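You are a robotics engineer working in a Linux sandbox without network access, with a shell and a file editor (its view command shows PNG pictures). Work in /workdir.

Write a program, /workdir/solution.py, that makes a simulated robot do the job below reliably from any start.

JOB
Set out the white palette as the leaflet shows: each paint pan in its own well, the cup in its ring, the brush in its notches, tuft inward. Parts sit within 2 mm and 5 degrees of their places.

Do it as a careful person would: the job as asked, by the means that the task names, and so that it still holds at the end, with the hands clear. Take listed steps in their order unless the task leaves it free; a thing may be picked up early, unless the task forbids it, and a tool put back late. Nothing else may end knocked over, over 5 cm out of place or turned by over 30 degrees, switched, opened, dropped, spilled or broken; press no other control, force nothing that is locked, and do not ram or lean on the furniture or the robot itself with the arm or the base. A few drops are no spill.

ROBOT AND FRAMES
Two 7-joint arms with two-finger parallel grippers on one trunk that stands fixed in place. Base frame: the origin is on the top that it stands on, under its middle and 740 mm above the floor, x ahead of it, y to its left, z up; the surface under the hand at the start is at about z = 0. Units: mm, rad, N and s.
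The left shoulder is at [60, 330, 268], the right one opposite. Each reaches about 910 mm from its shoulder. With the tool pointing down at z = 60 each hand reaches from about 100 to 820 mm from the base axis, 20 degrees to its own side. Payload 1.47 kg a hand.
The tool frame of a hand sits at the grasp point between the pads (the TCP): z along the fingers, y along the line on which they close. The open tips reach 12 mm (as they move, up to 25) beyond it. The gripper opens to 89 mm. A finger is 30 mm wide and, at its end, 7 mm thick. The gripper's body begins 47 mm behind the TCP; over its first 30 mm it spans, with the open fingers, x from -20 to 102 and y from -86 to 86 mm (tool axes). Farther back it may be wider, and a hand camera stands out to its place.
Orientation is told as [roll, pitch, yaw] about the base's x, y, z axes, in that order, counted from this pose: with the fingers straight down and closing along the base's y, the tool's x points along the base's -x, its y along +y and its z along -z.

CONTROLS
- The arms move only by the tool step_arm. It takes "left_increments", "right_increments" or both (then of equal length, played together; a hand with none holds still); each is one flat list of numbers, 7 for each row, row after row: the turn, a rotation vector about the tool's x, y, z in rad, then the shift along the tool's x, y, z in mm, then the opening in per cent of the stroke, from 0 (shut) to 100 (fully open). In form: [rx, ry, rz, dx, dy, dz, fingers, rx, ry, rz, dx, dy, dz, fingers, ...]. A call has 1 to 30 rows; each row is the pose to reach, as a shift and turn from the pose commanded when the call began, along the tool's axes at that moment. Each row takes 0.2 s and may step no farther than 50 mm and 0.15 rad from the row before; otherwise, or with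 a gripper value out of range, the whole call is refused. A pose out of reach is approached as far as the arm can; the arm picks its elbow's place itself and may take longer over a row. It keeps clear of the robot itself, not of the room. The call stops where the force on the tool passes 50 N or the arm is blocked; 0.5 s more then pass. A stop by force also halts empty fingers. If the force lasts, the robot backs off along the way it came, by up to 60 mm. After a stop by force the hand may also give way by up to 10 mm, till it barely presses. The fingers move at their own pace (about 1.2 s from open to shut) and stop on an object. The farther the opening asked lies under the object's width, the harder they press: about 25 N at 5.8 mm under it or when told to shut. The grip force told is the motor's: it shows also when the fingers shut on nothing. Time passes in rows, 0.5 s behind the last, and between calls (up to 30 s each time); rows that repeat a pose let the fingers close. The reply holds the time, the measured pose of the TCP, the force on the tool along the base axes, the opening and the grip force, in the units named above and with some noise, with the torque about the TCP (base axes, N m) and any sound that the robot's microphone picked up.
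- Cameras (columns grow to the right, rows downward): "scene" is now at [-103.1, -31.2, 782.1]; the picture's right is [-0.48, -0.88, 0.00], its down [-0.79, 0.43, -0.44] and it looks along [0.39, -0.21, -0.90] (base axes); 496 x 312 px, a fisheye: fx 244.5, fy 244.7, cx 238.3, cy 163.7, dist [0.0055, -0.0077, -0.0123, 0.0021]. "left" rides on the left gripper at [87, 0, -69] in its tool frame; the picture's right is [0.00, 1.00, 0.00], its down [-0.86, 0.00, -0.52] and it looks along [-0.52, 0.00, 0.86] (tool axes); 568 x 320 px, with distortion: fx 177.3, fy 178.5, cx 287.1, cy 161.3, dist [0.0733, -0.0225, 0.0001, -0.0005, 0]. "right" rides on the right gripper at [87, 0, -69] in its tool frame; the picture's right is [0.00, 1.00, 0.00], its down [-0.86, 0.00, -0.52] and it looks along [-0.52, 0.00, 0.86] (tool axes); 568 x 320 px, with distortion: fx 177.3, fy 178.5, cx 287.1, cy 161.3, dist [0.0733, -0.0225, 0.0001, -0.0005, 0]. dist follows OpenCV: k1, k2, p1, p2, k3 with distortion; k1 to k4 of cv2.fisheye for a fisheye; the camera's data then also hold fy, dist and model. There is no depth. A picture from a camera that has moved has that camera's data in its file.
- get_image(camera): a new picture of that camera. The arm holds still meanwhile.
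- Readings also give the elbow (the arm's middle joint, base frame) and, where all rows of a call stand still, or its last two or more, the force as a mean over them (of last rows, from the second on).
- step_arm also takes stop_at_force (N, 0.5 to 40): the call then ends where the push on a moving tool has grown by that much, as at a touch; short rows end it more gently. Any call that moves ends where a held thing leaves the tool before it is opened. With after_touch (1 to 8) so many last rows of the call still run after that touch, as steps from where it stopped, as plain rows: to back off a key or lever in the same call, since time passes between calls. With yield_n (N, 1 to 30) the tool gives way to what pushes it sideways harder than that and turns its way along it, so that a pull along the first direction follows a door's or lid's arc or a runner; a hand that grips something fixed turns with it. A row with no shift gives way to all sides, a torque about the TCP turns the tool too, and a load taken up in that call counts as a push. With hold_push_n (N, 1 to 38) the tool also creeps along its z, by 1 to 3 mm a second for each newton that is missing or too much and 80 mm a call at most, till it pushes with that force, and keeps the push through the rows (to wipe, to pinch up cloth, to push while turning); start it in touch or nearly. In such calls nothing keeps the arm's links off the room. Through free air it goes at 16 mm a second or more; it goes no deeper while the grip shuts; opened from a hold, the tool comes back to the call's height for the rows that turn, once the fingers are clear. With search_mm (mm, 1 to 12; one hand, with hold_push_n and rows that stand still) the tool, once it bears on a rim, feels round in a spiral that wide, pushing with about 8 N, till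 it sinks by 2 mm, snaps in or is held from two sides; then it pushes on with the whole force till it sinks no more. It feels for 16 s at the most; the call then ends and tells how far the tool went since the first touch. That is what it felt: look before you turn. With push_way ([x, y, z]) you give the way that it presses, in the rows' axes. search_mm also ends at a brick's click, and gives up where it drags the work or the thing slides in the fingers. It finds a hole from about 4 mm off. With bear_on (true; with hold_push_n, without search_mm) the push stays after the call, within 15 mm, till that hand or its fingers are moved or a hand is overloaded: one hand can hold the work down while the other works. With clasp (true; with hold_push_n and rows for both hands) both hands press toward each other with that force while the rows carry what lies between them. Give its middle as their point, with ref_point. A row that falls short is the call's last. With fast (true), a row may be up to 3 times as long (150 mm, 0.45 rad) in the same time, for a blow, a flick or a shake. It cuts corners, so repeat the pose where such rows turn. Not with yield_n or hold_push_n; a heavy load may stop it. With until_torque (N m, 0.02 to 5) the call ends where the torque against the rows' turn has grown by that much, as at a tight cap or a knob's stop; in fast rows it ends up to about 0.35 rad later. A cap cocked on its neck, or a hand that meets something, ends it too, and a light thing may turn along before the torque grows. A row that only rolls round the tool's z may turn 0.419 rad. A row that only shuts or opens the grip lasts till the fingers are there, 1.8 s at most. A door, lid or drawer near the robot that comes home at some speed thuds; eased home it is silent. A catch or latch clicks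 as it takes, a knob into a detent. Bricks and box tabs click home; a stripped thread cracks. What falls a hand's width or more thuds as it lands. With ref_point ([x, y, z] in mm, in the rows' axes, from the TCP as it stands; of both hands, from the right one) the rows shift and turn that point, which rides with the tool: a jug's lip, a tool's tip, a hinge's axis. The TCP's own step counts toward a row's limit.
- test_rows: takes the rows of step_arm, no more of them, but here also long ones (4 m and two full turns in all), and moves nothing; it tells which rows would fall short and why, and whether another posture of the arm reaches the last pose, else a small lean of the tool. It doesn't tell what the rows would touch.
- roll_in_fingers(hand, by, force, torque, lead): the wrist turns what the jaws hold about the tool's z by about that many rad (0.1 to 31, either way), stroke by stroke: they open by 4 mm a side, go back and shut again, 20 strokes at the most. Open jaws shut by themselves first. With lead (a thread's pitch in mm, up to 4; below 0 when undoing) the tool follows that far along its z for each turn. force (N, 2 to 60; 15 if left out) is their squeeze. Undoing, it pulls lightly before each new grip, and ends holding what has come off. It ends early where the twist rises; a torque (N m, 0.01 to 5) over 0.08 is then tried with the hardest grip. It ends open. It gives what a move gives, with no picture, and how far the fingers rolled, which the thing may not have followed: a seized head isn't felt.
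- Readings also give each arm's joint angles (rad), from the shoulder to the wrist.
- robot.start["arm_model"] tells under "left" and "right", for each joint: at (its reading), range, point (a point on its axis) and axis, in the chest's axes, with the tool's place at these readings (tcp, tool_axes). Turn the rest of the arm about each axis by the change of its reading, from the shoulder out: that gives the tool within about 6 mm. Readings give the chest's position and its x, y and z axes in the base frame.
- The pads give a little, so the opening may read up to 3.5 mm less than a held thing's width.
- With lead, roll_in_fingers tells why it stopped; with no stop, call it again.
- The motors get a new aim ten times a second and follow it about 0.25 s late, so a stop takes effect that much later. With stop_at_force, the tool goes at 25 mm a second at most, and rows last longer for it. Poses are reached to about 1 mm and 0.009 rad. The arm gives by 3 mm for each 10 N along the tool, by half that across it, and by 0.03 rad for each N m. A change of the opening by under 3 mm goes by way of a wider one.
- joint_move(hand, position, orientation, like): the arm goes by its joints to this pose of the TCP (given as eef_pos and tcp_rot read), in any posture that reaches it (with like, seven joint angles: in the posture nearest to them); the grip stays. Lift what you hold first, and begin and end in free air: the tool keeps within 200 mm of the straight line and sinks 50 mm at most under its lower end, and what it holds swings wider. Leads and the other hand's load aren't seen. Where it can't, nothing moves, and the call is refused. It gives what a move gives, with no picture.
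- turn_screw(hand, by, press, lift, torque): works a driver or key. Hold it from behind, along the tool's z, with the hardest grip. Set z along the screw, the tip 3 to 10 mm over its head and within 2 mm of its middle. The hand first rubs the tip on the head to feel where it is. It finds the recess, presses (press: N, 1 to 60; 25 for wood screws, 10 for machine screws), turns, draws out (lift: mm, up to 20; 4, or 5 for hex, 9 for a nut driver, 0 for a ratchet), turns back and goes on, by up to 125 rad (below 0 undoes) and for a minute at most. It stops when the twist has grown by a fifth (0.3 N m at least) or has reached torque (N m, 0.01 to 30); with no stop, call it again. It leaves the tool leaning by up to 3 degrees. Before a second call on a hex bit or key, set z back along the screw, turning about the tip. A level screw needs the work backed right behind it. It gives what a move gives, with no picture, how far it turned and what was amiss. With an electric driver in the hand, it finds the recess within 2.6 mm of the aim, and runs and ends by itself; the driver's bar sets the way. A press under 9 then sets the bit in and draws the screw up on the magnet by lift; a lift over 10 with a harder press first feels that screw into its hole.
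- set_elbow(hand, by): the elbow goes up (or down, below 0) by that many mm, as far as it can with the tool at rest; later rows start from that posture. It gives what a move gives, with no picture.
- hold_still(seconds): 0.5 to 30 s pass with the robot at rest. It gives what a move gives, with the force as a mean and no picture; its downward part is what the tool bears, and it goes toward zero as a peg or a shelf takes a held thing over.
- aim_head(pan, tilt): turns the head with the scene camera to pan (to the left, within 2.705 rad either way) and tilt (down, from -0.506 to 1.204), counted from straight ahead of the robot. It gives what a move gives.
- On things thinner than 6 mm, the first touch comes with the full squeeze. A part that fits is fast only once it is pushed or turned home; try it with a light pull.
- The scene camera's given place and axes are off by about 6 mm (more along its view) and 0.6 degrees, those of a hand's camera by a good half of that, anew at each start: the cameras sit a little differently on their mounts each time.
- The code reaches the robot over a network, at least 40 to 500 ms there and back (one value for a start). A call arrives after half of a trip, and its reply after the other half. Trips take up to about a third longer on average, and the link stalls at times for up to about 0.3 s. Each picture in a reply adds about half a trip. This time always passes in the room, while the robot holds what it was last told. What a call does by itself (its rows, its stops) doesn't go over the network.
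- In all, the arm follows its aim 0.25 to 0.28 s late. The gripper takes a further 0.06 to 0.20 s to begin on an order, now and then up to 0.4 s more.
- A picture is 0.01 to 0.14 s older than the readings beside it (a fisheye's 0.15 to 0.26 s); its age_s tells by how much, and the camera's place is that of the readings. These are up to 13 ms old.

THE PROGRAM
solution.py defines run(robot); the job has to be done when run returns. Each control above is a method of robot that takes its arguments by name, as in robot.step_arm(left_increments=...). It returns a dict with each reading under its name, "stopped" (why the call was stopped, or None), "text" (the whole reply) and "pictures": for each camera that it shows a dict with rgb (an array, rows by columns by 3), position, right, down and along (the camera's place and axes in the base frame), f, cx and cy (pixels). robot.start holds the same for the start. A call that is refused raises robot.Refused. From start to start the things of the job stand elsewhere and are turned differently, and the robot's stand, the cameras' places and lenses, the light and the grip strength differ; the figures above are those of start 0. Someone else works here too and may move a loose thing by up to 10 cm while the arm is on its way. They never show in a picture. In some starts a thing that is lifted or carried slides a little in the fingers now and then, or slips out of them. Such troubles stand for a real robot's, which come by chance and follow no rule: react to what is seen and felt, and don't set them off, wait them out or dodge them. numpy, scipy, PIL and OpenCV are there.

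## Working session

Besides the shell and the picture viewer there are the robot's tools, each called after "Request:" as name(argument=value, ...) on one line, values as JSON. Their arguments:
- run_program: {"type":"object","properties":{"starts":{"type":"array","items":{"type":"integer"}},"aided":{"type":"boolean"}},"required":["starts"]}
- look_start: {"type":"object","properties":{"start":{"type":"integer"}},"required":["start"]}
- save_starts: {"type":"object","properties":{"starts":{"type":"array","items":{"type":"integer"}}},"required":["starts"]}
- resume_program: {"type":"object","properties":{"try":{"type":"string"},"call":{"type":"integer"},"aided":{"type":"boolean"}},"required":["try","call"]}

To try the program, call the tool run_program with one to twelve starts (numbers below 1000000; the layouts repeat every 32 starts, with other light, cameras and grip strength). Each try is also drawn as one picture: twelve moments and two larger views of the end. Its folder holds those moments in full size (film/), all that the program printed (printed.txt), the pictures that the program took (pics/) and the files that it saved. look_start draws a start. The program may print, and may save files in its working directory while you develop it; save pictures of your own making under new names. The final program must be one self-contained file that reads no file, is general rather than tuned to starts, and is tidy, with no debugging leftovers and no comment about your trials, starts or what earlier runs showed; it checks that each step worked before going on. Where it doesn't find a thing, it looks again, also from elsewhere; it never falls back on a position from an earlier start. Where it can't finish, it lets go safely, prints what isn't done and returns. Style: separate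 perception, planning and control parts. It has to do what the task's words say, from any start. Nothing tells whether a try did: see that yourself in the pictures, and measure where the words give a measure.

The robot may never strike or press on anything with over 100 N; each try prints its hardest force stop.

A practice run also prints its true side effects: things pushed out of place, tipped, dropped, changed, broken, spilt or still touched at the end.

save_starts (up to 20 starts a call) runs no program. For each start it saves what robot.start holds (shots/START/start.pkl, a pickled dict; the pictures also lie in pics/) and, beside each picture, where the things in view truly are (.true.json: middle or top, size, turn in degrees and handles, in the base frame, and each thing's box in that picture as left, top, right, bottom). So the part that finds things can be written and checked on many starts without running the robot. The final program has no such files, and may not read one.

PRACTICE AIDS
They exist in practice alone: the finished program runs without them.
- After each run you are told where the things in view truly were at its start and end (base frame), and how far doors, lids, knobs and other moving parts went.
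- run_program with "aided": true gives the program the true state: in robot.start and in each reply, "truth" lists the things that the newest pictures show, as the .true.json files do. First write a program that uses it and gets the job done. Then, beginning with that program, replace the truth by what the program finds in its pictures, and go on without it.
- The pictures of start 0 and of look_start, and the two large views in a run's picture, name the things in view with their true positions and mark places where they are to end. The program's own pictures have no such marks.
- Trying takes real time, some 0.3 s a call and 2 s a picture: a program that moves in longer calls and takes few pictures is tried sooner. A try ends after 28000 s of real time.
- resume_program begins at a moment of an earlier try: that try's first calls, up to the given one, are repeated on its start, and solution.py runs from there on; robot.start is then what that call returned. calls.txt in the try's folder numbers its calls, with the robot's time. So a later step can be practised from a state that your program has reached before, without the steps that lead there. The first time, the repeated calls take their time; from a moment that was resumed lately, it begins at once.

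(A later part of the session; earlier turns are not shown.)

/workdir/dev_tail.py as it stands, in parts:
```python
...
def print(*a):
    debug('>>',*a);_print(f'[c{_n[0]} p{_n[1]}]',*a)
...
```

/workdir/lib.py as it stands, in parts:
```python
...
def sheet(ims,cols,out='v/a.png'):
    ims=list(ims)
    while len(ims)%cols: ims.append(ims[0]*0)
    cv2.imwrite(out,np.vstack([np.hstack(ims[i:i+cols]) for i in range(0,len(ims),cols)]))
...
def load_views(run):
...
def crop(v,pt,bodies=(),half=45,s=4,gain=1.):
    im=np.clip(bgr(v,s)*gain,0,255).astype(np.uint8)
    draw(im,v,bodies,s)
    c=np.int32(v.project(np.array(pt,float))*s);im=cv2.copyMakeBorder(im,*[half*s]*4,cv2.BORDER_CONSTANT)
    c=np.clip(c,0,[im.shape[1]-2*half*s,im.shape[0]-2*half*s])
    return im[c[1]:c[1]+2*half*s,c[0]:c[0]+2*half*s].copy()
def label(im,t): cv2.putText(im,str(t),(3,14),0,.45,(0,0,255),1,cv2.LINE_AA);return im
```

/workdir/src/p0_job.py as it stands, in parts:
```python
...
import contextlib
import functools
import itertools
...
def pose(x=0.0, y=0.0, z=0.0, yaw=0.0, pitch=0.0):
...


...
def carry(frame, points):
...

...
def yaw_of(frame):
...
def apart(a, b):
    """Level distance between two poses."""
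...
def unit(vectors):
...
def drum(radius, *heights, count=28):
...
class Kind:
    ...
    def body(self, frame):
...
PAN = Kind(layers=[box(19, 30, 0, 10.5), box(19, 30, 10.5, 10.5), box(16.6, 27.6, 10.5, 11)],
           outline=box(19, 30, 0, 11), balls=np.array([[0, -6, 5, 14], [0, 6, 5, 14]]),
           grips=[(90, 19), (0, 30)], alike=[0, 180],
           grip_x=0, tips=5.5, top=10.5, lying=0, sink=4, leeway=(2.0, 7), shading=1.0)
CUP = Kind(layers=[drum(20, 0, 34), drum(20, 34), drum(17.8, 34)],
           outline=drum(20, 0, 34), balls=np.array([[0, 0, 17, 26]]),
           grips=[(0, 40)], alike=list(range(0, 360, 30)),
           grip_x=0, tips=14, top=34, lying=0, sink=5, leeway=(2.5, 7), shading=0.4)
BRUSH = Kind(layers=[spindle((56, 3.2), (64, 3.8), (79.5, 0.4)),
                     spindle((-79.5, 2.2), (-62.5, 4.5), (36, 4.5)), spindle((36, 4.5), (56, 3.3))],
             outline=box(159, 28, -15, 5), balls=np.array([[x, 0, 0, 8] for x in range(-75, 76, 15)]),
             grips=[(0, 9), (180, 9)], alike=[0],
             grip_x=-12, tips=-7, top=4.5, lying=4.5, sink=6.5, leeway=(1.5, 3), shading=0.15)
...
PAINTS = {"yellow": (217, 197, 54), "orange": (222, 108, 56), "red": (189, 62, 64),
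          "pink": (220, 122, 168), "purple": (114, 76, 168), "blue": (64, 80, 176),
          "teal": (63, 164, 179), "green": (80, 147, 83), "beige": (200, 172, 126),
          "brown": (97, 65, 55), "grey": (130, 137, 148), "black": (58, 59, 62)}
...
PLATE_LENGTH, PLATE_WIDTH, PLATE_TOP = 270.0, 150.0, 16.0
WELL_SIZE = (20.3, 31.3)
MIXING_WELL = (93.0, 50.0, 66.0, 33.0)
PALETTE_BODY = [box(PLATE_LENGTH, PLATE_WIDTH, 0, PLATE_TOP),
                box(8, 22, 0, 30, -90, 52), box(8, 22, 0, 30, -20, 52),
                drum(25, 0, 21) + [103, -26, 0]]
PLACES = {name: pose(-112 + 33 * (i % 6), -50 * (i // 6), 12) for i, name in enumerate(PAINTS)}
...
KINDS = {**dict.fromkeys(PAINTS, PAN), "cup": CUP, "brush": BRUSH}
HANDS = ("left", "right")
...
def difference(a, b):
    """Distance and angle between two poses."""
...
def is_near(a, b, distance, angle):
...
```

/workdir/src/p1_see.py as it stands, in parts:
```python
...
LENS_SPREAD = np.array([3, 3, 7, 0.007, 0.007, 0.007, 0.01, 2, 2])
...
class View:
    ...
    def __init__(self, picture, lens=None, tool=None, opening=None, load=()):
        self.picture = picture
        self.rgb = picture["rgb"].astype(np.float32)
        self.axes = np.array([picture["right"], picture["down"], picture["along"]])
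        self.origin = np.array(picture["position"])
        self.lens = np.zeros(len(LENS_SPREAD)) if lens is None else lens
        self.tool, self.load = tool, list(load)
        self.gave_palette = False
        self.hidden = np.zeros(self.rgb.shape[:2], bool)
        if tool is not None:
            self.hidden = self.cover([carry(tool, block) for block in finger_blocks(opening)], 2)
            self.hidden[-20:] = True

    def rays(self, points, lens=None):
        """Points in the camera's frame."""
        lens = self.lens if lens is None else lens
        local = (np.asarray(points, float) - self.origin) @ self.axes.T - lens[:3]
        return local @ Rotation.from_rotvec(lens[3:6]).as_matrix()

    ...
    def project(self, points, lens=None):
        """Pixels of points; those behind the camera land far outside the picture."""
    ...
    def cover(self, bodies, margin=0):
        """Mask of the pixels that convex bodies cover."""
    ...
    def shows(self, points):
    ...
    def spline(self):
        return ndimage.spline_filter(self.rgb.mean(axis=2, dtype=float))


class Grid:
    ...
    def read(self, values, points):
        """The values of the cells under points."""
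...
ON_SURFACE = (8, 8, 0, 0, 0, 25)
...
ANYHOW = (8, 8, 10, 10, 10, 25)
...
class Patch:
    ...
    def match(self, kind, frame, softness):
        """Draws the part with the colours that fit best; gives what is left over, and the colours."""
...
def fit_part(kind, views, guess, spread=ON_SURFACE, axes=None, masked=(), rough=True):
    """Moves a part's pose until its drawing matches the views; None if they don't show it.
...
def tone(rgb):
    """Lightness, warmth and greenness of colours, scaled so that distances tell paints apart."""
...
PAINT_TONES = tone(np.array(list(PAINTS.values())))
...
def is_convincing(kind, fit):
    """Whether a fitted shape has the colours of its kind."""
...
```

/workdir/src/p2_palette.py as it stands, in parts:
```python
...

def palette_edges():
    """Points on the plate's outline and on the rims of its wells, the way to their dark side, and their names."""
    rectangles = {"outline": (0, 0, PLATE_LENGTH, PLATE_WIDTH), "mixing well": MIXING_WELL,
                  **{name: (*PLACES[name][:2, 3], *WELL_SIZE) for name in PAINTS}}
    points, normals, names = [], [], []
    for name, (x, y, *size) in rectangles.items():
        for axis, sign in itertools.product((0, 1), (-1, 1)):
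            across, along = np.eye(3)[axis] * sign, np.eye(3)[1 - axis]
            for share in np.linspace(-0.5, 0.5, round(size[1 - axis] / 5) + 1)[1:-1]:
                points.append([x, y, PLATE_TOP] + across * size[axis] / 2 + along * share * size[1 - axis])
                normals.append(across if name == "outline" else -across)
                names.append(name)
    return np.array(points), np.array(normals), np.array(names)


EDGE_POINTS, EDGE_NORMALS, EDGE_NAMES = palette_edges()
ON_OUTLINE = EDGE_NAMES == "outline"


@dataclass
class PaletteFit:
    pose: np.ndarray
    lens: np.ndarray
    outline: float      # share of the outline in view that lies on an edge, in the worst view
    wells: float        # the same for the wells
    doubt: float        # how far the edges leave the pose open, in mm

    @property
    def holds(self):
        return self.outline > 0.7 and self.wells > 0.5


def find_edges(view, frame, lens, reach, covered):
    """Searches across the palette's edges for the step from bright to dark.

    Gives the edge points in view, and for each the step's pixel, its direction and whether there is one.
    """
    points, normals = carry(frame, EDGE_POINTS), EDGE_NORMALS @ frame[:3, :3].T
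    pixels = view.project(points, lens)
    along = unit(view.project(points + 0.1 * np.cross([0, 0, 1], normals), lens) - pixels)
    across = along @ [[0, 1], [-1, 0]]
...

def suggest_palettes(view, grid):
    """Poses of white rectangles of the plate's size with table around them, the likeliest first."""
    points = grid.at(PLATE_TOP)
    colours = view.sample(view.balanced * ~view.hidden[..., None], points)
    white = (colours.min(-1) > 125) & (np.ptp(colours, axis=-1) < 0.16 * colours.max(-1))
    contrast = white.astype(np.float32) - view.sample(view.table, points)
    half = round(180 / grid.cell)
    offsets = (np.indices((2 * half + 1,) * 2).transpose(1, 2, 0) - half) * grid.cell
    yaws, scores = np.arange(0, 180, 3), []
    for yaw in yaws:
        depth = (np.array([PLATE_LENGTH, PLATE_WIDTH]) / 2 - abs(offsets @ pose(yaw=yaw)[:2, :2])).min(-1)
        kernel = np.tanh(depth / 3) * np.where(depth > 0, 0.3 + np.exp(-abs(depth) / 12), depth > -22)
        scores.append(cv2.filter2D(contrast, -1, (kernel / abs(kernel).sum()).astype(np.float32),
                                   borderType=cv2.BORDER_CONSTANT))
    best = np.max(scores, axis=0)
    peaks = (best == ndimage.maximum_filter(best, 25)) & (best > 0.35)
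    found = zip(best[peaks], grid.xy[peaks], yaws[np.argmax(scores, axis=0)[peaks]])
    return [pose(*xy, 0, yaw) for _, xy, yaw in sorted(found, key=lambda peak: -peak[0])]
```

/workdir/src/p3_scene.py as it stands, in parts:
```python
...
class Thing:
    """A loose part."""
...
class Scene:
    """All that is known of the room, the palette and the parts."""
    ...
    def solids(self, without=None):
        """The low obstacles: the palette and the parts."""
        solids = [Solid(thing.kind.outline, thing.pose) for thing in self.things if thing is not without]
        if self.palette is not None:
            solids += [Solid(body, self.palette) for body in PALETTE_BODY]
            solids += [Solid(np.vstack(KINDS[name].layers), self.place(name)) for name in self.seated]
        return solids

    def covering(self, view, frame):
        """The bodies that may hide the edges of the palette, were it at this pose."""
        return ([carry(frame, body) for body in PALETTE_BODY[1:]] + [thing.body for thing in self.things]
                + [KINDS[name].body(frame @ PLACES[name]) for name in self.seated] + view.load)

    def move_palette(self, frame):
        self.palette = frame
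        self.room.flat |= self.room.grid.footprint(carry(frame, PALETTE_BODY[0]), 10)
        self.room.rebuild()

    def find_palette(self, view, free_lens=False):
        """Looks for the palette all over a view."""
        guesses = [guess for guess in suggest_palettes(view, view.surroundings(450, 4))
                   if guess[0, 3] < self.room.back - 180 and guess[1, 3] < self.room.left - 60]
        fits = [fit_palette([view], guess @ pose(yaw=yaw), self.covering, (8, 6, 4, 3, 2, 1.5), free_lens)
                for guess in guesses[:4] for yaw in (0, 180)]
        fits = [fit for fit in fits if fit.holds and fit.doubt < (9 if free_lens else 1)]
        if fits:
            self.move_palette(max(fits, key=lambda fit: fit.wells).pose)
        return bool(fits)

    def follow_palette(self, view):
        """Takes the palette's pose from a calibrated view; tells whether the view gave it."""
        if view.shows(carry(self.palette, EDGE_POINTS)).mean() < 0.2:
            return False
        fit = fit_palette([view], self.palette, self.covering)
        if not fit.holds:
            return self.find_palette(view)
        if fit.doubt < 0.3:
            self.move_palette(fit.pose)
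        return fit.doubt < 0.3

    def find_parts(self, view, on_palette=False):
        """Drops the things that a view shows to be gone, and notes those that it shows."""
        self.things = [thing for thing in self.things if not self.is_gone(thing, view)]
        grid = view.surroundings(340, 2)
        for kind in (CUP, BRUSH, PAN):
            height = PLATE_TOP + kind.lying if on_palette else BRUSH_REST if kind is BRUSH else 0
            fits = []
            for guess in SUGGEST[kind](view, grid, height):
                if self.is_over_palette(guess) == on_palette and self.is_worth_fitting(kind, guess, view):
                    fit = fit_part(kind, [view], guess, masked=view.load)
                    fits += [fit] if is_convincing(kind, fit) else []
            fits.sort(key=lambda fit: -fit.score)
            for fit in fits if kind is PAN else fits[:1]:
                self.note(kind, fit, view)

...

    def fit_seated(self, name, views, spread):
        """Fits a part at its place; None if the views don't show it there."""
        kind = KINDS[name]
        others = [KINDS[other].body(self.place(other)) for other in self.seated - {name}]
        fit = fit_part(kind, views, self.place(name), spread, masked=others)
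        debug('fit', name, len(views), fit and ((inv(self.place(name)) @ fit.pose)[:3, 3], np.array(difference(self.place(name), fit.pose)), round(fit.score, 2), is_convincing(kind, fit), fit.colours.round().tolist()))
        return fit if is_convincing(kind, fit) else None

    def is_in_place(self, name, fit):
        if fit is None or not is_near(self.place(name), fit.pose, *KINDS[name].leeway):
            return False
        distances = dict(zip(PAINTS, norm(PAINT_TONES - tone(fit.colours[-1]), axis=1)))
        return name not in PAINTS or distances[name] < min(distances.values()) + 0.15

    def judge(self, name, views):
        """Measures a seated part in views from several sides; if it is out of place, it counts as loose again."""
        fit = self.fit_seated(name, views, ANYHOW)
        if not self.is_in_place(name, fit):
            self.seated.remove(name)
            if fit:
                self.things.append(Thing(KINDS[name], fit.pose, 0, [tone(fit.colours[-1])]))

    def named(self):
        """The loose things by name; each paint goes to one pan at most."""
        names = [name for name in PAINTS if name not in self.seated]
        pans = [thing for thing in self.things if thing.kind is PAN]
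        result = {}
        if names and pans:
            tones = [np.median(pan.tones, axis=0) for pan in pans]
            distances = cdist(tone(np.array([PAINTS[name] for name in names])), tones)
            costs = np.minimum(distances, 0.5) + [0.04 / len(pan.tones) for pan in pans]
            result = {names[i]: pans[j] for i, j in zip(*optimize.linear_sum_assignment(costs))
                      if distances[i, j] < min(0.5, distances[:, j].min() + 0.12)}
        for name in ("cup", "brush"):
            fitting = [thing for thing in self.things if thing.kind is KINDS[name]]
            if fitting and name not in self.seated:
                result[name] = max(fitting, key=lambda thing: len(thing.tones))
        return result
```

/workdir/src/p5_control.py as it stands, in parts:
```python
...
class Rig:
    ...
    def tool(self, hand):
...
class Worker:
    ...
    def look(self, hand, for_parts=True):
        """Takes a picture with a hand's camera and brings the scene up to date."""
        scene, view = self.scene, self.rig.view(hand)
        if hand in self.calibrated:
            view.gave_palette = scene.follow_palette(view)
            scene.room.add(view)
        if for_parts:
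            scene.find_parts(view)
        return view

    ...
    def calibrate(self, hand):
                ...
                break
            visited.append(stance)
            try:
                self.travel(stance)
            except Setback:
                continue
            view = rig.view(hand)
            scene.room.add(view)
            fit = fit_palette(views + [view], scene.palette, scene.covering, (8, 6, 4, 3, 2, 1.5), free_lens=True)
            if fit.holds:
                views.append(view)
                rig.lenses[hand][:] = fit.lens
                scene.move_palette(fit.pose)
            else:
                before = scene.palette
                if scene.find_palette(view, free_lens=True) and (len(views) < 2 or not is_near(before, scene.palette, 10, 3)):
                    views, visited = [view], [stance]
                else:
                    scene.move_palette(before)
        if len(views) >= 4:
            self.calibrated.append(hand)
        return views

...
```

View /workdir/v/a.png

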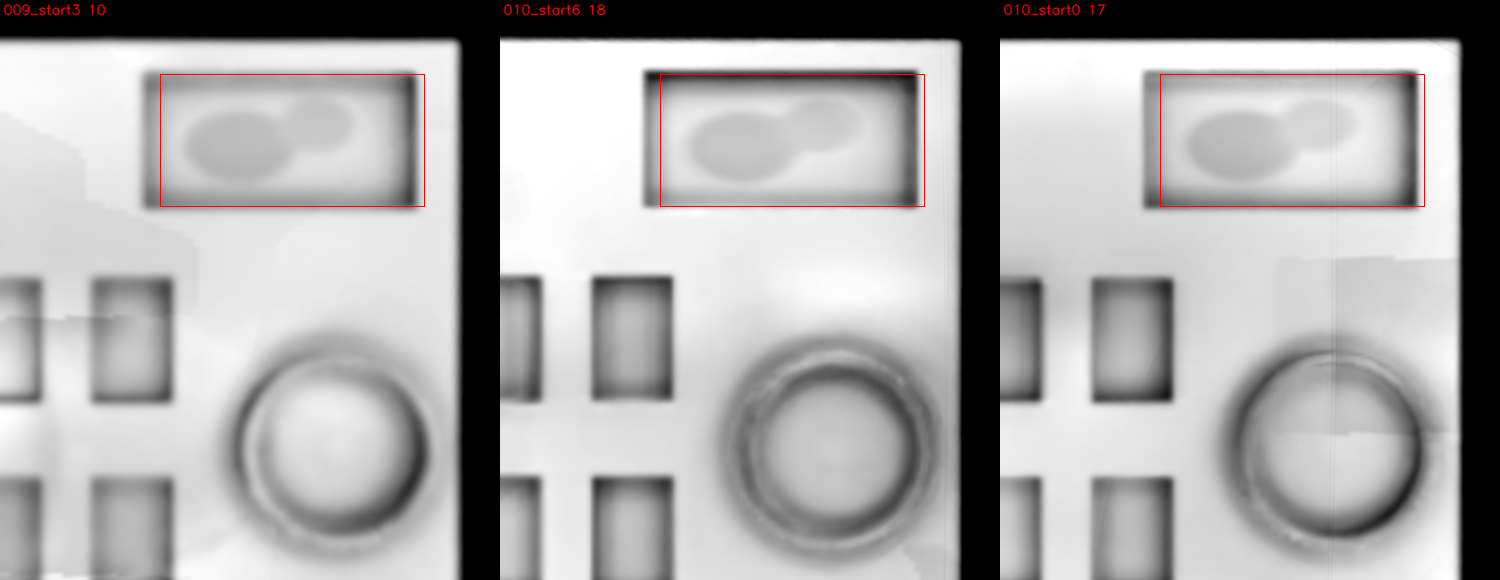

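```bash
cd /workdir; python - <<'E'
def sub(f,a,b):
    s=open(f).read();assert s.count(a)==1,(f,a,s.count(a));open(f,'w').write(s.replace(a,b))
p0,p1,p2,p3,p4,p5=['src/'+x for x in('p0_job.py','p1_see.py','p2_palette.py','p3_scene.py','p4_plan.py','p5_control.py')]
sub(p0,'(93.0, 50.0, 66.0, 33.0)','(90.0, 50.0, 68.4, 34.4)')
sub(p0,'WELL_SIZE = (20.3, 31.3)','WELL_SIZE, PAINT_SIZE = (20.3, 31.3), (16.6, 27.6)')
s=open(p2).read()
a=s.index('def palette_edges');b=s.index('def suggest_palettes')
s=s[:a]+'''def palette_edges():
    """Points on the plate's outline, its wells' rims and the paints' borders, the way to their dark side, and names."""
    rectangles = [("outline", 0, 0, PLATE_TOP, PLATE_LENGTH, PLATE_WIDTH), ("well", *MIXING_WELL)]
    for name in PAINTS:
        x, y, z = PLACES[name][:3, 3]
        rectangles += [("well", x, y, PLATE_TOP, *WELL_SIZE), (name, x, y, z + PAN.top, *PAINT_SIZE)]
    points, normals, names = [], [], []
    for name, x, y, z, *size in rectangles:
        for axis, sign in itertools.product((0, 1), (-1, 1)):
            across, along = np.eye(3)[axis] * sign, np.eye(3)[1 - axis]
            for share in np.linspace(-0.5, 0.5, round(size[1 - axis] / 5) + 1)[1:-1]:
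                points.append([x, y, z] + across * size[axis] / 2 + along * share * size[1 - axis])
                normals.append(across if name == "outline" else -across)
                names.append(name)
    return np.array(points), np.array(normals), np.array(names)


EDGE_POINTS, EDGE_NORMALS, EDGE_NAMES = palette_edges()
ON_OUTLINE, ON_PAINT = EDGE_NAMES == "outline", np.isin(EDGE_NAMES, list(PAINTS))


@dataclass
class Edges:
    """The palette's edge points that a view should show, and the steps in brightness found for them."""
    chosen: np.ndarray      # indices of the points
    points: np.ndarray      # in the palette's frame
    pixels: np.ndarray      # of the steps
    across: np.ndarray      # their directions
    found: np.ndarray
    noise: np.ndarray       # in pixels

    def misses(self, view, frame, lens):
        return ((view.project(carry(frame, self.points), lens) - self.pixels) * self.across).sum(1)


@dataclass
class PaletteFit:
    pose: np.ndarray
    lens: np.ndarray
    holds: bool = False
    marks: int = 0          # number of points inside the outline that lie on an edge
    doubt: float = np.inf   # how far the edges leave the pose open, in mm


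def find_edges(view, frame, lens, reach, scene):
    """Searches across the palette's edges for the step from bright to dark."""
    points, normals = carry(frame, EDGE_POINTS), EDGE_NORMALS @ frame[:3, :3].T
    pixels = view.project(points, lens)
    along = unit(view.project(points + 0.1 * np.cross([0, 0, 1], normals), lens) - pixels)
    across = along @ [[0, 1], [-1, 0]]
    across *= np.sign(((view.project(points + 0.1 * normals, lens) - pixels) * across).sum(1, keepdims=True))
    side = ON_OUTLINE * ((view.project(points * [1, 1, 0], lens) - pixels) * across).sum(1)
    steps = np.arange(-reach - 2, reach + 2.01, 0.25)
    lines = pixels[:, None] + steps[:, None] * across[:, None]

    def is_clear(bodies):
        mask = (view.hidden | view.cover(bodies, 1)).astype(np.uint8)
        return ~ndimage.map_coordinates(mask, lines.T[::-1], order=0, cval=1).any(axis=0)

    standing, pans = scene.covering(view, frame)
    expected = np.where(ON_PAINT, np.isin(EDGE_NAMES, list(scene.seated)), is_clear(pans)) & is_clear(standing)
    steep = unit(view.origin - points)[:, 2] > np.where(ON_PAINT, 0.5, 0.35)
    chosen = np.flatnonzero(expected & steep & ((side < 2) | (side > reach + 2)))
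    strips = lines[chosen, :, None] + np.array([[-1], [0], [1]]) * along[chosen, None, None]
    profiles = ndimage.map_coordinates(view.spline, strips.T[::-1], mode="nearest", prefilter=False).mean(axis=0).T
    fall = -4 * ndimage.gaussian_filter1d(profiles, 1.5, axis=1, order=1)
    peak = fall[:, 8:-8].argmax(axis=1) + 8
    before, top, after = (fall[np.arange(len(chosen)), peak + i] for i in (-1, 0, 1))
    offsets = steps[peak] + 0.125 * (before - after) / (before - 2 * top + after - 1e-9)
    found = (top > np.where(ON_OUTLINE & (side < 2), 8, 2.5)[chosen]) & (top >= before) & (top >= after)
    # A side of the plate that shows only as a sliver blurs into one step with the top's edge.
    lowered = EDGE_POINTS - np.outer((side > 0) & (side < 2), [0, 0, PLATE_TOP / 2])
    return Edges(chosen, lowered[chosen], pixels[chosen] + offsets[:, None] * across[chosen], across[chosen],
                 found, np.where(ON_PAINT | (side > 0), 0.8, 0.3)[chosen])


def fit_palette(views, guess, scene, reaches=(3, 2, 1.5), free_lens=False):
    """Moves the palette's pose, and the views' common lens if it is free, until its edges match."""
    spread = np.r_[10, 10, 0.1, LENS_SPREAD if free_lens else []]
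    x = np.r_[0, 0, 0, views[0].lens if free_lens else []]

    def state(x):
        return guess @ pose(x[0], x[1], 0, np.degrees(x[2])), x[3:] if free_lens else None

    def misses(x):
        return np.concatenate([edges.misses(view, *state(x)) for view, edges in zip(views, seen)])

    for reach in reaches:
        seen = [find_edges(view, *state(x), reach, scene) for view in views]
        found, noise = np.concatenate([(edges.found, edges.noise) for edges in seen], axis=1)
        if found.sum() < 15:
            return PaletteFit(guess, views[0].lens)
        slopes = optimize.approx_fprime(x, misses, spread * 1e-3) * spread
        miss, step = misses(x), np.zeros(len(x))
        for _ in range(12):
            weights = found / (noise ** 2 + ((miss + slopes @ step) * 1.5 / reach) ** 2)
            normal = slopes.T @ (weights[:, None] * slopes) + np.eye(len(x))
            step = -np.linalg.solve(normal, slopes.T @ (weights * miss) + x / spread)
        x = x + step * spread
    fit = PaletteFit(*state(x), holds=True, doubt=10 * np.sqrt(np.diag(inv(normal))[:2].max()))
    for view, edges in zip(views, seen):
        hit = edges.found & (abs(edges.misses(view, *state(x))) < 0.6 + edges.noise)
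        outer, inner = hit[ON_OUTLINE[edges.chosen]], hit[~ON_OUTLINE[edges.chosen]]
        fit.holds &= outer.sum() >= 0.65 * len(outer) - 1 and inner.sum() >= 0.5 * len(inner) - 1
        fit.marks += inner.sum()
    return fit


'''+s[b:]
open(p2,'w').write(s)
sub(p0,'(90.0, 50.0, 68.4, 34.4)','(90.0, 50.0, PLATE_TOP, 68.4, 34.4)')
sub(p1,'self.rgb.mean(axis=2, dtype=float))','self.rgb.mean(axis=2, dtype=float))')
sub(p1,'self.gave_palette = False','self.palette = None     # its pose, if this view gave it')
sub(p1,'''    def rays(self''','''    def seen_in(self, frame):
        """The same view with its camera's place given in another frame."""
        view = copy.copy(self)
        view.origin, view.axes = carry(inv(frame), self.origin), self.axes @ frame[:3, :3]
        return view

    def rays(self''')
sub(p0,'import functools','import copy\nimport functools')
s=open(p3).read()
a=s.index('    def covering(');b=s.index('    def move_palette')
s=s[:a]+'''    def covering(self, view, frame):
        """The bodies that may hide edges of the palette, were it at this pose; the seated pans apart."""
        seated = {name: KINDS[name].body(frame @ PLACES[name]) for name in self.seated}
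        standing = [carry(frame, body) for body in PALETTE_BODY[1:]] + [thing.body for thing in self.things]
        return (standing + view.load + [body for name, body in seated.items() if name not in PAINTS],
                [body for name, body in seated.items() if name in PAINTS])

'''+s[b:]
s=s.replace('self.covering, (8','self, (8').replace('self.palette, self.covering)','self.palette, self)')
s=s.replace('if fit.holds and fit.doubt < (9','if fit.holds and fit.marks > 15 and fit.doubt < (9').replace('key=lambda fit: fit.wells','key=lambda fit: fit.marks')
a=s.index('    def follow_palette(');b=s.index('    def find_parts')
s=s[:a]+'''    def follow_palette(self, view):
        """Takes the palette's pose from a calibrated view, if the view gives it."""
        if view.shows(carry(self.palette, EDGE_POINTS)).mean() < 0.2:
            return
        fit = fit_palette([view], self.palette, self)
        if not fit.holds and self.find_palette(view):
            fit = fit_palette([view], self.palette, self)
        if fit.holds and fit.marks > 8 and fit.doubt < 0.35:
            self.move_palette(fit.pose)
            view.palette = fit.pose

'''+s[b:]
a=s.index('    def fit_seated(');b=s.index('    def named')
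s=s[:a]+'''    def fit_seated(self, name, views, spread):
        """Fits a part at its place, in the palette's frame; None if the views don't show it there."""
        kind = KINDS[name]
        others = [KINDS[other].body(PLACES[other]) for other in self.seated - {name}]
        fit = fit_part(kind, [view.seen_in(view.palette) for view in views], PLACES[name], spread, masked=others)
        debug('fit', name, len(views), fit and ((inv(PLACES[name]) @ fit.pose)[:3, 3], np.array(difference(PLACES[name], fit.pose)), float(round(fit.score, 2)), bool(is_convincing(kind, fit)), fit.colours.round().astype(int).tolist()))
        return fit if is_convincing(kind, fit) else None

    @staticmethod
    def is_in_place(name, fit):
        if fit is None or not is_near(PLACES[name], fit.pose, *KINDS[name].leeway):
            return False
        distances = dict(zip(PAINTS, norm(PAINT_TONES - tone(fit.colours[-1]), axis=1)))
        return name not in PAINTS or distances[name] < min(distances.values()) + 0.15

    def judge(self, name, views):
        """Measures a seated part in views from several sides; if it is out of place, it counts as loose again."""
        fit = self.fit_seated(name, views, ANYHOW)
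        if not self.is_in_place(name, fit):
            self.seated.remove(name)
            if fit:
                self.things.append(Thing(KINDS[name], self.palette @ fit.pose, 0, [tone(fit.colours[-1])]))

'''+s[b:]
open(p3,'w').write(s)
s=open(p5).read()
s=s.replace('view.gave_palette = scene.follow_palette(view)','scene.follow_palette(view)').replace('.gave_palette','.palette is not None').replace('scene.covering, (8','scene, (8')
s=s.replace('''                before = scene.palette
            with''','''            with''')
open(p5,'w').write(s)
E
grep -n "palette is not None" src/p5*
cat >> lib.py <<'E'
def debug(*a): pass
def scene_of(l):
    sc=Scene();sc.palette=l['palette'];sc.seated=set(l['seated'])
    sc.things=[Thing({'pan':PAN,'cup':CUP,'brush':BRUSH}[k],p,0,t) for k,p,t in l['things']];return sc
def recalibrate(L,verbose=True):
    first=next(i for i,l in enumerate(L) if l['things']);out={}
    for h in HANDS:
        ls=[l for l in L[:first] if l['cam']==h and l['palette'] is not None][-5:]
        if len(ls)<4: continue
        lens=[l for l in L[:first+12] if l['cam']==h][-1]['lens'].copy()
        for l in ls: l['v'].lens=lens
        sc=Scene();f=fit_palette([l['v'] for l in ls],L[first]['palette'],sc,(8,6,4,3,2,1.5),True)
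        if verbose: print(h,f.holds,f.pose[:2,3],round(yaw_of(f.pose),2),f.lens*[1,1,1,1e3,1e3,1e3,100,1,1])
        for l in L:
            if l['cam']==h: l['v'].lens=f.lens
    return first
def truth(l,name):
    return next((t for t in l.get('truth') or [] if name in t['name']),None)
E
cat > t9.py <<'E'
from lib import *
run=sys.argv[1];L=load_views(run);first=recalibrate(L)
for i in range(int(sys.argv[2]),int(sys.argv[3])):
    l=L[i];v=l['v'];sc=scene_of(l);t=truth(l,'watercolour palette')
    if not t: continue
    T=pose(*t['centre'][:2],0,t['yaw'])
    if v.shows(carry(T,EDGE_POINTS)).mean()<.2: continue
    f=fit_palette([v],T,sc)
    g=fit_palette([v],T@pose(yaw=180),sc,(8,6,4,3,2,1.5))
    print(i,l['cam'][0],'z%d'%v.tool[2,3],'L' if v.load else ' ',len(sc.seated),f.pose[:2,3],'%.2f'%yaw_of(f.pose),f.holds,f.marks,'%.2f'%f.doubt,'| true',t['centre'][:2],t['yaw'],'| flip',g.holds,g.marks)
E
python t9.py 010_start0 22 92
```

```text
283:                return self.look(hand, for_parts=False).palette is not None
365:        if view.palette is not None:
436:                if view.palette is not None:
456:                if not (view.palette is not None and scene.is_in_place(name, scene.fit_seated(name, [view], ON_SURFACE))):
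left True [270.21  -2.29] -91.23 [-0.13 -1.71  4.95 -1.74  2.02  3.7   0.53 -0.7  -0.83]
right True [269.53  -3.32] -91.56 [ 0.91 -5.23  3.28 -3.2  -1.17  9.03  0.14 -0.31 -0.36]
22 r z85   0 [269.56  -2.6 ] -91.72 True 161 0.05 | true [271.0, -3.0] -91.0 | flip False 24
23 r z97 L 0 [269.11  -3.03] -91.57 True 226 0.03 | true [271.0, -3.0] -91.0 | flip False 32
24 r z94   1 [268.76  -2.83] -91.60 True 224 0.03 | true [271.0, -3.0] -91.0 | flip False 25
25 r z85   1 [267.35  -3.05] -91.60 True 35 0.15 | true [271.0, -3.0] -91.0 | flip False 7
26 r z98 L 1 [269.32  -3.47] -91.66 True 103 0.06 | true [271.0, -3.0] -91.0 | flip False 39
27 r z95   2 [269.52  -3.21] -91.63 True 135 0.05 | true [271.0, -3.0] -91.0 | flip False 66
28 r z85   2 [269.98  -4.47] -91.57 True 110 0.04 | true [271.0, -3.0] -91.0 | flip False 5
29 r z97 L 2 [269.71  -3.18] -91.59 True 121 0.04 | true [271.0, -3.0] -91.0 | flip False 17
30 r z98   3 [269.54  -3.44] -91.66 True 149 0.04 | true [271.0, -3.0] -91.0 | flip False 30
31 r z85   3 [268.47  -3.07] -91.54 True 24 0.18 | true [271.0, -3.0] -91.0 | flip False 11
32 r z97 L 3 [269.36  -3.19] -91.58 True 146 0.04 | true [271.0, -3.0] -91.0 | flip False 48
33 r z94   4 [269.24  -3.08] -91.56 True 167 0.04 | true [271.0, -3.0] -91.0 | flip False 25
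35 r z99 L 4 [269.42  -3.02] -91.60 True 145 0.04 | true [271.0, -3.0] -91.0 | flip False 11
36 r z98   5 [269.58  -3.25] -91.55 True 154 0.04 | true [271.0, -3.0] -91.0 | flip False 21
38 r z97 L 5 [270.2   -3.35] -91.57 True 145 0.04 | true [271.0, -3.0] -91.0 | flip False 39
39 r z98   6 [269.95  -3.39] -91.57 True 141 0.04 | true [271.0, -3.0] -91.0 | flip False 34
41 l z99 L 6 [269.79  -2.13] -91.33 True 174 0.05 | true [271.0, -3.0] -91.0 | flip False 32
42 l z98   7 [269.83  -2.09] -91.19 True 182 0.05 | true [271.0, -3.0] -91.0 | flip False 39
43 l z84   7 [269.53  -2.73] -91.02 True 118 0.06 | true [271.0, -3.0] -91.0 | flip False 19
44 l z97 L 7 [269.84  -2.03] -91.21 True 101 0.06 | true [271.0, -3.0] -91.0 | flip False 19
45 l z97   8 [269.77  -1.56] -91.18 True 115 0.07 | true [271.0, -3.0] -91.0 | flip False 21
46 r z85   8 [269.    -2.38] -91.59 True 28 0.12 | true [271.0, -3.0] -91.0 | flip False 12
47 r z97 L 8 [269.64  -3.77] -91.55 True 123 0.06 | true [271.0, -3.0] -91.0 | flip False 19
48 r z97   9 [269.43  -3.49] -91.57 True 147 0.03 | true [271.0, -3.0] -91.0 | flip False 18
50 r z98 L 9 [269.82  -3.55] -91.56 True 143 0.06 | true [271.0, -3.0] -91.0 | flip False 45
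51 r z99   10 [269.95  -3.58] -91.53 True 164 0.06 | true [271.0, -3.0] -91.0 | flip False 45
53 l z96 L 10 [270.01  -1.94] -91.19 True 187 0.05 | true [271.0, -3.0] -91.0 | flip False 29
54 l z95 L 10 [269.88  -2.01] -91.20 True 188 0.05 | true [271.0, -3.0] -91.0 | flip False 27
55 l z97   11 [270.01  -2.16] -91.17 True 187 0.05 | true [271.0, -3.0] -91.0 | flip False 37
56 l z85   11 [270.53  -3.16] -91.39 True 38 0.21 | true [271.0, -3.0] -91.0 | flip False 0
57 l z97 L 11 [269.83  -2.62] -91.17 True 104 0.05 | true [271.0, -3.0] -91.0 | flip False 18
58 l z225 L 11 [269.96  -2.36] -91.20 True 123 0.08 | true [271.0, -3.0] -91.0 | flip False 39
59 l z97 L 11 [269.97  -2.62] -91.18 True 107 0.06 | true [271.0, -3.0] -91.0 | flip False 14
60 l z98   12 [269.92  -2.79] -91.13 True 132 0.05 | true [271.0, -3.0] -91.0 | flip False 18
61 l z143   12 [270.11  -2.54] -91.22 True 156 0.08 | true [271.0, -3.0] -91.0 | flip False 32
62 l z140   12 [270.22  -2.14] -91.23 True 183 0.04 | true [271.0, -3.0] -91.0 | flip False 30
63 l z140   12 [269.72  -2.63] -91.17 True 124 0.10 | true [271.0, -3.0] -91.0 | flip False 20
64 l z140   12 [269.78  -2.46] -91.18 True 160 0.07 | true [271.0, -3.0] -91.0 | flip False 52
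66 l z110 L 12 [269.85  -2.85] -91.21 True 34 0.10 | true [271.0, -3.0] -91.0 | flip False 9
67 l z106   13 [269.88  -2.93] -91.20 True 71 0.09 | true [271.0, -3.0] -91.0 | flip False 53
69 r z100 L 13 [269.39  -3.5 ] -91.58 True 134 0.08 | true [271.0, -3.0] -91.0 | flip False 30
70 r z225 L 13 [269.48  -3.27] -91.57 True 86 0.07 | true [271.0, -3.0] -91.0 | flip False 30
71 r z100 L 13 [269.48  -3.33] -91.55 True 143 0.07 | true [271.0, -3.0] -91.0 | flip False 28
72 r z226 L 13 [269.34  -3.23] -91.57 True 85 0.07 | true [271.0, -3.0] -91.0 | flip False 25
73 r z100 L 13 [269.65  -3.39] -91.55 True 131 0.07 | true [271.0, -3.0] -91.0 | flip False 27
74 r z226 L 13 [269.47  -3.19] -91.54 True 84 0.07 | true [271.0, -3.0] -91.0 | flip False 25
75 r z100 L 13 [269.64  -3.35] -91.58 True 144 0.07 | true [271.0, -3.0] -91.0 | flip False 30
76 r z225 L 13 [269.65  -3.27] -91.54 True 84 0.07 | true [271.0, -3.0] -91.0 | flip False 24
77 r z100 L 13 [269.61  -3.19] -91.55 True 143 0.07 | true [271.0, -3.0] -91.0 | flip False 26
78 r z225 L 13 [269.43  -3.17] -91.56 True 81 0.07 | true [271.0, -3.0] -91.0 | flip False 26
79 r z77 L 13 [268.05  -3.05] -91.75 True 78 0.09 | true [271.0, -3.0] -91.0 | flip False 24
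80 r z81   13 [268.27  -2.87] -91.72 True 81 0.08 | true [271.0, -3.0] -91.0 | flip False 24
81 r z87   13 [268.24  -2.86] -91.76 True 92 0.08 | true [271.0, -3.0] -91.0 | flip False 25
82 r z88   13 [268.21  -2.84] -91.72 True 94 0.08 | true [271.0, -3.0] -91.0 | flip False 25
83 r z87   13 [268.16  -2.78] -91.71 True 92 0.08 | true [271.0, -3.0] -91.0 | flip False 24
84 r z88   13 [268.04  -2.79] -91.80 True 92 0.08 | true [271.0, -3.0] -91.0 | flip False 21
85 r z88   13 [268.31  -3.03] -91.76 True 91 0.08 | true [271.0, -3.0] -91.0 | flip False 24
86 r z143   13 [269.7  -3.1] -91.60 True 187 0.06 | true [271.0, -3.0] -91.0 | flip False 66
87 r z140   13 [268.99  -3.55] -91.49 True 180 0.07 | true [271.0, -3.0] -91.0 | flip False 90
88 r z140   13 [269.72  -3.4 ] -91.54 True 127 0.08 | true [271.0, -3.0] -91.0 | flip False 42
89 r z140   13 [269.27  -3.47] -91.54 True 148 0.07 | true [271.0, -3.0] -91.0 | flip False 55
90 r z97   7 [269.3  -3.1] -91.65 True 79 0.08 | true [271.0, -3.0] -91.0 | flip False 48
91 r z98 L 7 [269.43  -3.34] -91.60 True 79 0.08 | true [271.0, -3.0] -91.0 | flip True 34
```

```bash
cd /workdir; cat > t10.py <<'E'
from lib import *
def show(n,f):
    if f is None: return n+' None'
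    return '%-7s %s %s sc %.2f %s %s'%(n,(inv(PLACES[n])@f.pose)[:3,3].round(1),np.round(difference(PLACES[n],f.pose),1),f.score,'' if is_convincing(KINDS[n],f) else 'UNCONV',f.colours.round().astype(int).tolist() if not is_convincing(KINDS[n],f) else '')
def fit(sc,n,vs,spread):
    k=KINDS[n];others=[KINDS[o].body(PLACES[o]) for o in sc.seated-{n}]
    return fit_part(k,[v.seen_in(v.palette) for v in vs],PLACES[n],spread,masked=others,rough=ROUGH)
ROUGH=False
def prep(l):
    sc=scene_of(l);sc.things=[];f=fit_palette([l['v']],sc.palette,sc);l['v'].palette=f.pose;return sc
if __name__=='__main__':
  for run,multi in(('010_start0',[86,87,88,89]),('010_start6',None)):
    L=load_views(run);first=recalibrate(L)
    for i in range(first,100):
        new=L[i]['seated']-L[i-1]['seated']
        for n in new:
            sc=prep(L[i]);print(i,show(n,fit(sc,n,[L[i]['v']],ON_SURFACE)))
    if multi is None: multi=[79,80,81]
    for i in multi: sc=prep(L[i])
    for n in PLACES:
        if n in sc.seated: print('multi',show(n,fit(sc,n,[L[i]['v'] for i in multi],ANYHOW)))
E
python t10.py
```

```text
left True [270.21  -2.29] -91.23 [-0.13 -1.71  4.95 -1.74  2.02  3.7   0.53 -0.7  -0.83]
right True [269.53  -3.32] -91.56 [ 0.91 -5.23  3.28 -3.2  -1.17  9.03  0.14 -0.31 -0.36]
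24 yellow  [ 0.6 -0.5  0. ] [0.8 0.4] sc 0.98  
27 orange  [ 0.2 -0.2  0. ] [0.3 0.6] sc 0.95  
30 red     [-0.3 -0.2  0. ] [0.3 0.4] sc 0.94  
33 pink    [0.8 0.2 0. ] [0.8 0.4] sc 0.93  
36 purple  [ 0.7 -0.2  0. ] [0.7 0.5] sc 0.95  
39 blue    [0. 0. 0.] [0.  0.3] sc 0.95  
42 teal    [-0.1  0.1  0. ] [0.2 0.1] sc 0.94  
45 green   [-0.5 -0.2  0. ] [0.6 0.3] sc 0.97  
48 beige   [ 0.7 -0.3  0. ] [0.7 0. ] sc 0.93  
51 brown   [ 0.4 -0.6  0. ] [0.7 0.1] sc 0.96  
55 grey    [-0.1  0.   0. ] [0.1 0.5] sc 0.67  
60 black   [0.2 0.9 0. ] [0.9 0.1] sc 0.98  
67 cup     [-0.5 -0.6  0. ] [0.8 0. ] sc 0.69  
92 orange  [-0.3  0.2  0. ] [0.3 0.1] sc 0.94  
multi yellow  [-0.2 -0.4  0. ] [0.5 3.3] sc 0.94  
multi orange  [ 0.  -0.  -0.4] [0.4 2.6] sc 0.95  
multi red     [ 0.1 -0.1 -0.6] [0.6 1.4] sc 0.95  
multi pink    [ 0.4 -0.4  0.2] [0.6 1.8] sc 0.89  
multi purple  [-0.3 -0.2 -1. ] [1.  2.7] sc 0.93  
multi blue    [-0.2 -0.2 -0.5] [0.6 2.9] sc 0.96  
multi teal    [-0.6  0.6 -0.2] [0.9 4.5] sc 0.90  
multi green   [-0.1  0.3 -0.6] [0.7 3.8] sc 0.92  
multi beige   [0.8 0.5 1. ] [1.4 5.9] sc 0.90  
multi brown   [-0.4  0.2 -0.3] [0.6 5.1] sc 0.92  
multi grey    [-0.9  0.6 -0.5] [1.2 4.9] sc 0.87  
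multi black   [ 0.   0.7 -0.3] [0.8 2. ] sc 0.94  
multi cup     [-1.5 -1.2 -1.4] [2.4 1.9] sc 0.78  
left True [276.88 105.23] 90.92 [-0.26 -1.66  2.36 -3.83 -6.15  5.62  0.26 -0.95 -0.67]
right True [276.   105.83] 91.23 [-5.56  1.89 -1.6  -2.52  3.36 -2.59  0.12 -0.6  -0.57]
25 yellow  [0.8 0.5 0. ] [1.  0.1] sc 0.97  
30 orange  [-0.1 -0.8  0. ] [0.8 0.7] sc 0.97  
33 red     [ 0.6 -0.5  0. ] [0.8 0.2] sc 0.96  
36 pink    [0.2 0.1 0. ] [0.2 0.5] sc 0.91  
39 purple  [0.4 0.  0. ] [0.4 0.2] sc 0.93  
45 blue    [0.6 0.3 0. ] [0.6 0.4] sc 0.94  
48 teal    [ 0.4 -0.9  0. ] [1. 1.] sc 0.84  
54 green   [ 0.4 -0.4 -0. ] [0.6 0.1] sc 0.93  
58 beige   [0.2 0.1 0. ] [0.2 0.4] sc 0.94  
61 brown   [0.2 0.2 0. ] [0.3 0.6] sc 0.96  
64 grey    [-0.1  0.2  0. ] [0.2 0.2] sc 0.88  
68 black   [0.6 0.3 0. ] [0.7 0.1] sc 0.95  
78 cup     [-0.1 -0.6  0. ] [0.6 0. ] sc 0.62  
94 cup     [ 0.6 -0.5  0. ] [0.8 0. ] sc 0.61  
multi yellow  [ 1.5 -0.   0.3] [1.5 7.9] sc 0.92  
multi orange  [-2.2 -0.8 -0.5] [2.4 5.2] sc 0.93  
multi red     [-0.2 -0.4 -0.5] [0.7 2.3] sc 0.95  
multi pink    [ 0.8 -0.4  0.2] [0.9 5.5] sc 0.89  
multi purple  [ 0.2 -0.2 -0.3] [0.4 1.3] sc 0.92  
multi blue    [0.4 0.2 0. ] [0.5 2.3] sc 0.93  
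multi teal    [ 0.9 -0.9 -0.5] [ 1.4 11.4] sc 0.84 UNCONV [[89, 86, 83], [454, 359, 362], [-42, 140, 164]]
multi green   [-0.7 -0.5  0. ] [0.9 5.2] sc 0.85  
multi beige   [0.7 0.  2.9] [3.  4.7] sc 0.89  
multi brown   [-0.6 -0.5  0.2] [0.8 6.2] sc 0.89  
multi grey    [ 0.5 -1.1  1.6] [2.  6.9] sc 0.82  
multi black   [ 0.3 -0.5  0.7] [0.9 5.8] sc 0.95  
multi cup     [-1.9 -3.1 -2.1] [4.2 5.6] sc 0.64  
```

```bash
cd /workdir; cat > t11.py <<'E'
from t10 import *
ims=[]
for run,idx in(('010_start0',[65,67,86,87,88,89]),('010_start6',[73,76,78,79,80,81])):
    L=load_views(run);first=recalibrate(L,False)
    for i in idx:
        l=L[i];v=l['v']
        if 'cup' in l['seated']:
            sc=prep(l);P=v.palette@PLACES['cup']
        else: P=[p for k,p,t in l['things'] if k=='cup'][0]
        ims.append(label(crop(v,P[:3,3]+[0,0,20],[carry(P,x) for x in CUP.layers[:2]] if i%2==0 else [],48,3),i))
sheet(ims,6)
E
python t11.py
```

```text
(no output)
```

View /workdir/v/a.png

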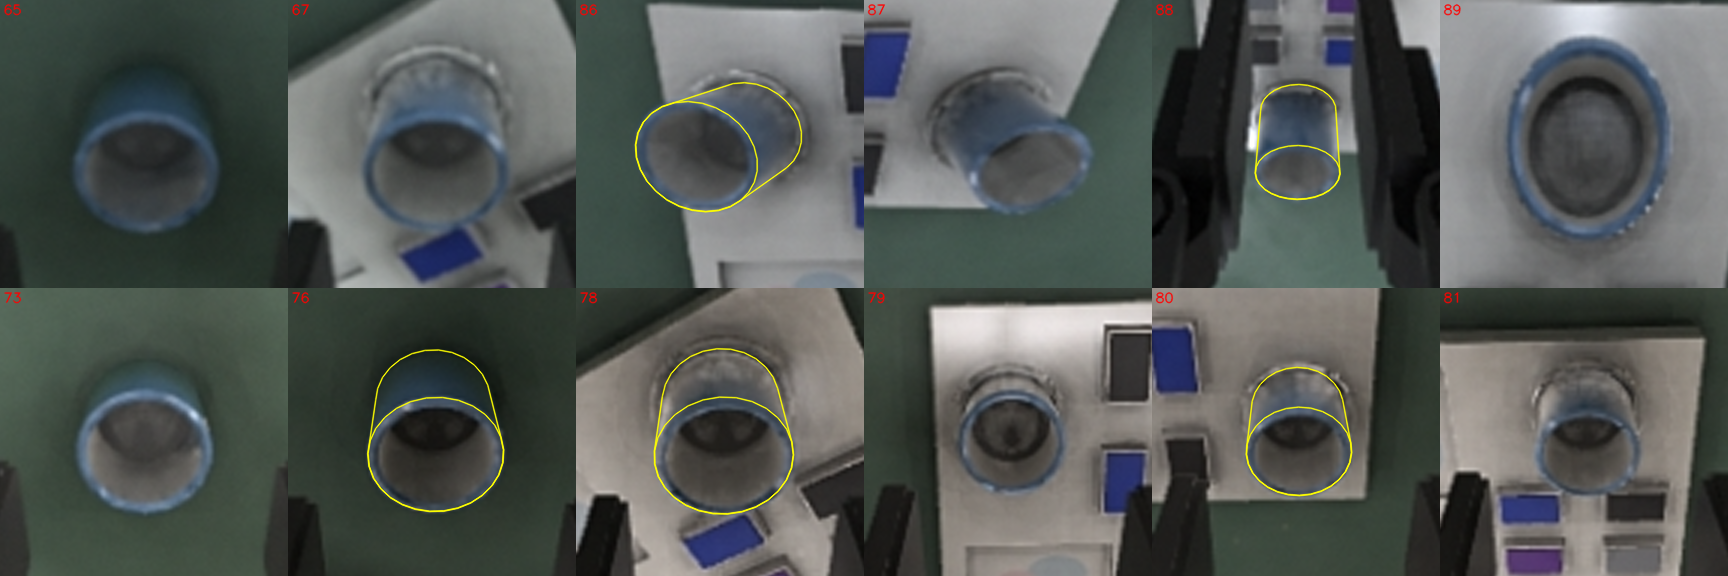

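```bash
cd /workdir; cat > t12.py <<'E'
from t10 import *
import t10
D=[(run,load_views(run),idx) for run,idx in(('010_start0',[65,67,86,87,88,89]),('010_start6',[73,76,78,79,80,81,94]))]
for run,L,idx in D: recalibrate(L,False)
for low,sh in((0,.4),(26,.4),(26,.2),(31,.3)):
  CUP.layers[0]=drum(20,low,34);CUP.shading=sh;print('---',low,sh)
  for run,L,idx in D:
    for i in idx:
        l=L[i];v=l['v']
        if 'cup' in l['seated']:
            sc=prep(l);print(i,show('cup',fit(sc,'cup',[v],ON_SURFACE)))
        else:
            P=[p for k,p,t in l['things'] if k=='cup'][0];f=fit_part(CUP,[v],P@pose(4,3));print(i,f.pose[:2,3],round(f.score,2),is_convincing(CUP,f),truth(l,'cup')['centre'])
E
python t12.py
```

```text
--- 0 0.4
65 [382.74 197.82] 0.86 True [383.0, 198.0, 17.0]
67 cup     [-0.5 -0.6  0. ] [0.8 0. ] sc 0.69  
86 cup     [-1.4 -1.3  0. ] [1.9 0. ] sc 0.72  
87 cup     [-1.1 -0.1  0. ] [1.1 0. ] sc 0.67  
88 cup     [-2.4 -2.2  0. ] [3.3 0. ] sc 0.74  
89 cup     [-0.9 -0.4  0. ] [1. 0.] sc 0.83  
73 [221.64 452.52] 0.87 True [222.0, 453.0, 17.0]
76 [299.59 339.79] 0.74 True [300.0, 339.0, 17.0]
78 cup     [-0.1 -0.6  0. ] [0.6 0. ] sc 0.62  
79 cup     [-0.6 -0.7  0. ] [0.9 0. ] sc 0.69  
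80 cup     [-0.2  1.8  0. ] [1.8 0. ] sc 0.62  
81 cup     [ 0.8 -0.4  0. ] [0.9 0. ] sc 0.53 UNCONV [[118, 123, 128], [123, 157, 203], [76, 76, 75]]
94 cup     [ 0.6 -0.5  0. ] [0.8 0. ] sc 0.61  
--- 26 0.4
65 [382.87 198.05] 0.85 True [383.0, 198.0, 17.0]
67 cup     [-1.3 -0.1  0. ] [1.3 0. ] sc 0.66  
86 cup     [-1.1 -1.1  0. ] [1.6 0. ] sc 0.72  
87 cup     [-0.2 -0.6  0. ] [0.7 0. ] sc 0.66  
88 cup     [ 0.  -1.3  0. ] [1.3 0. ] sc 0.68  
89 cup     [-0.9 -0.4  0. ] [1. 0.] sc 0.83  
73 [221.59 452.46] 0.86 True [222.0, 453.0, 17.0]
76 [299.72 339.7 ] 0.73 True [300.0, 339.0, 17.0]
78 cup     [ 1.2 -1.2  0. ] [1.7 0. ] sc 0.70  
79 cup     [-0.4 -0.3  0. ] [0.5 0. ] sc 0.72  
80 cup     [-0.2  1.5  0. ] [1.5 0. ] sc 0.67  
81 cup     [ 0.6 -0.5  0. ] [0.8 0. ] sc 0.68  
94 cup     [ 1.5 -0.9  0. ] [1.7 0. ] sc 0.69  
--- 26 0.2
65 [383.01 198.24] 0.88 True [383.0, 198.0, 17.0]
67 cup     [-1.4 -0.   0. ] [1.4 0. ] sc 0.80  
86 cup     [-0.7 -0.8  0. ] [1.1 0. ] sc 0.84  
87 cup     [-0.4 -0.6  0. ] [0.7 0. ] sc 0.83  
88 cup     [ 0.2 -1.1  0. ] [1.1 0. ] sc 0.82  
89 cup     [-0.7 -0.5  0. ] [0.9 0. ] sc 0.89  
73 [221.77 452.55] 0.91 True [222.0, 453.0, 17.0]
76 [299.87 339.75] 0.82 True [300.0, 339.0, 17.0]
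78 cup     [-0.7 -0.1  0. ] [0.7 0. ] sc 0.79  
79 cup     [-0.5 -0.1  0. ] [0.5 0. ] sc 0.82  
80 cup     [-0.2 -0.   0. ] [0.2 0. ] sc 0.77  
81 cup     [-0.4 -0.2  0. ] [0.5 0. ] sc 0.78  
94 cup     [-0.2 -0.   0. ] [0.2 0. ] sc 0.79  
--- 31 0.3
65 [382.8 197.9] 0.85 True [383.0, 198.0, 17.0]
67 cup     [-1.3 -0.1  0. ] [1.3 0. ] sc 0.72  
86 cup     [-0.9 -1.   0. ] [1.3 0. ] sc 0.78  
87 cup     [-0.5 -0.4  0. ] [0.6 0. ] sc 0.74  
88 cup     [-0.2 -1.   0. ] [1.1 0. ] sc 0.76  
89 cup     [-0.8 -0.5  0. ] [0.9 0. ] sc 0.85  
73 [221.61 452.41] 0.88 True [222.0, 453.0, 17.0]
76 [299.62 339.92] 0.75 True [300.0, 339.0, 17.0]
78 cup     [ 0.2 -0.6  0. ] [0.6 0. ] sc 0.73  
79 cup     [-0.5 -0.2  0. ] [0.5 0. ] sc 0.77  
80 cup     [-0.3  1.1  0. ] [1.1 0. ] sc 0.71  
81 cup     [ 0.2 -0.2  0. ] [0.3 0. ] sc 0.74  
94 cup     [ 0.5 -0.4  0. ] [0.6 0. ] sc 0.74  
```

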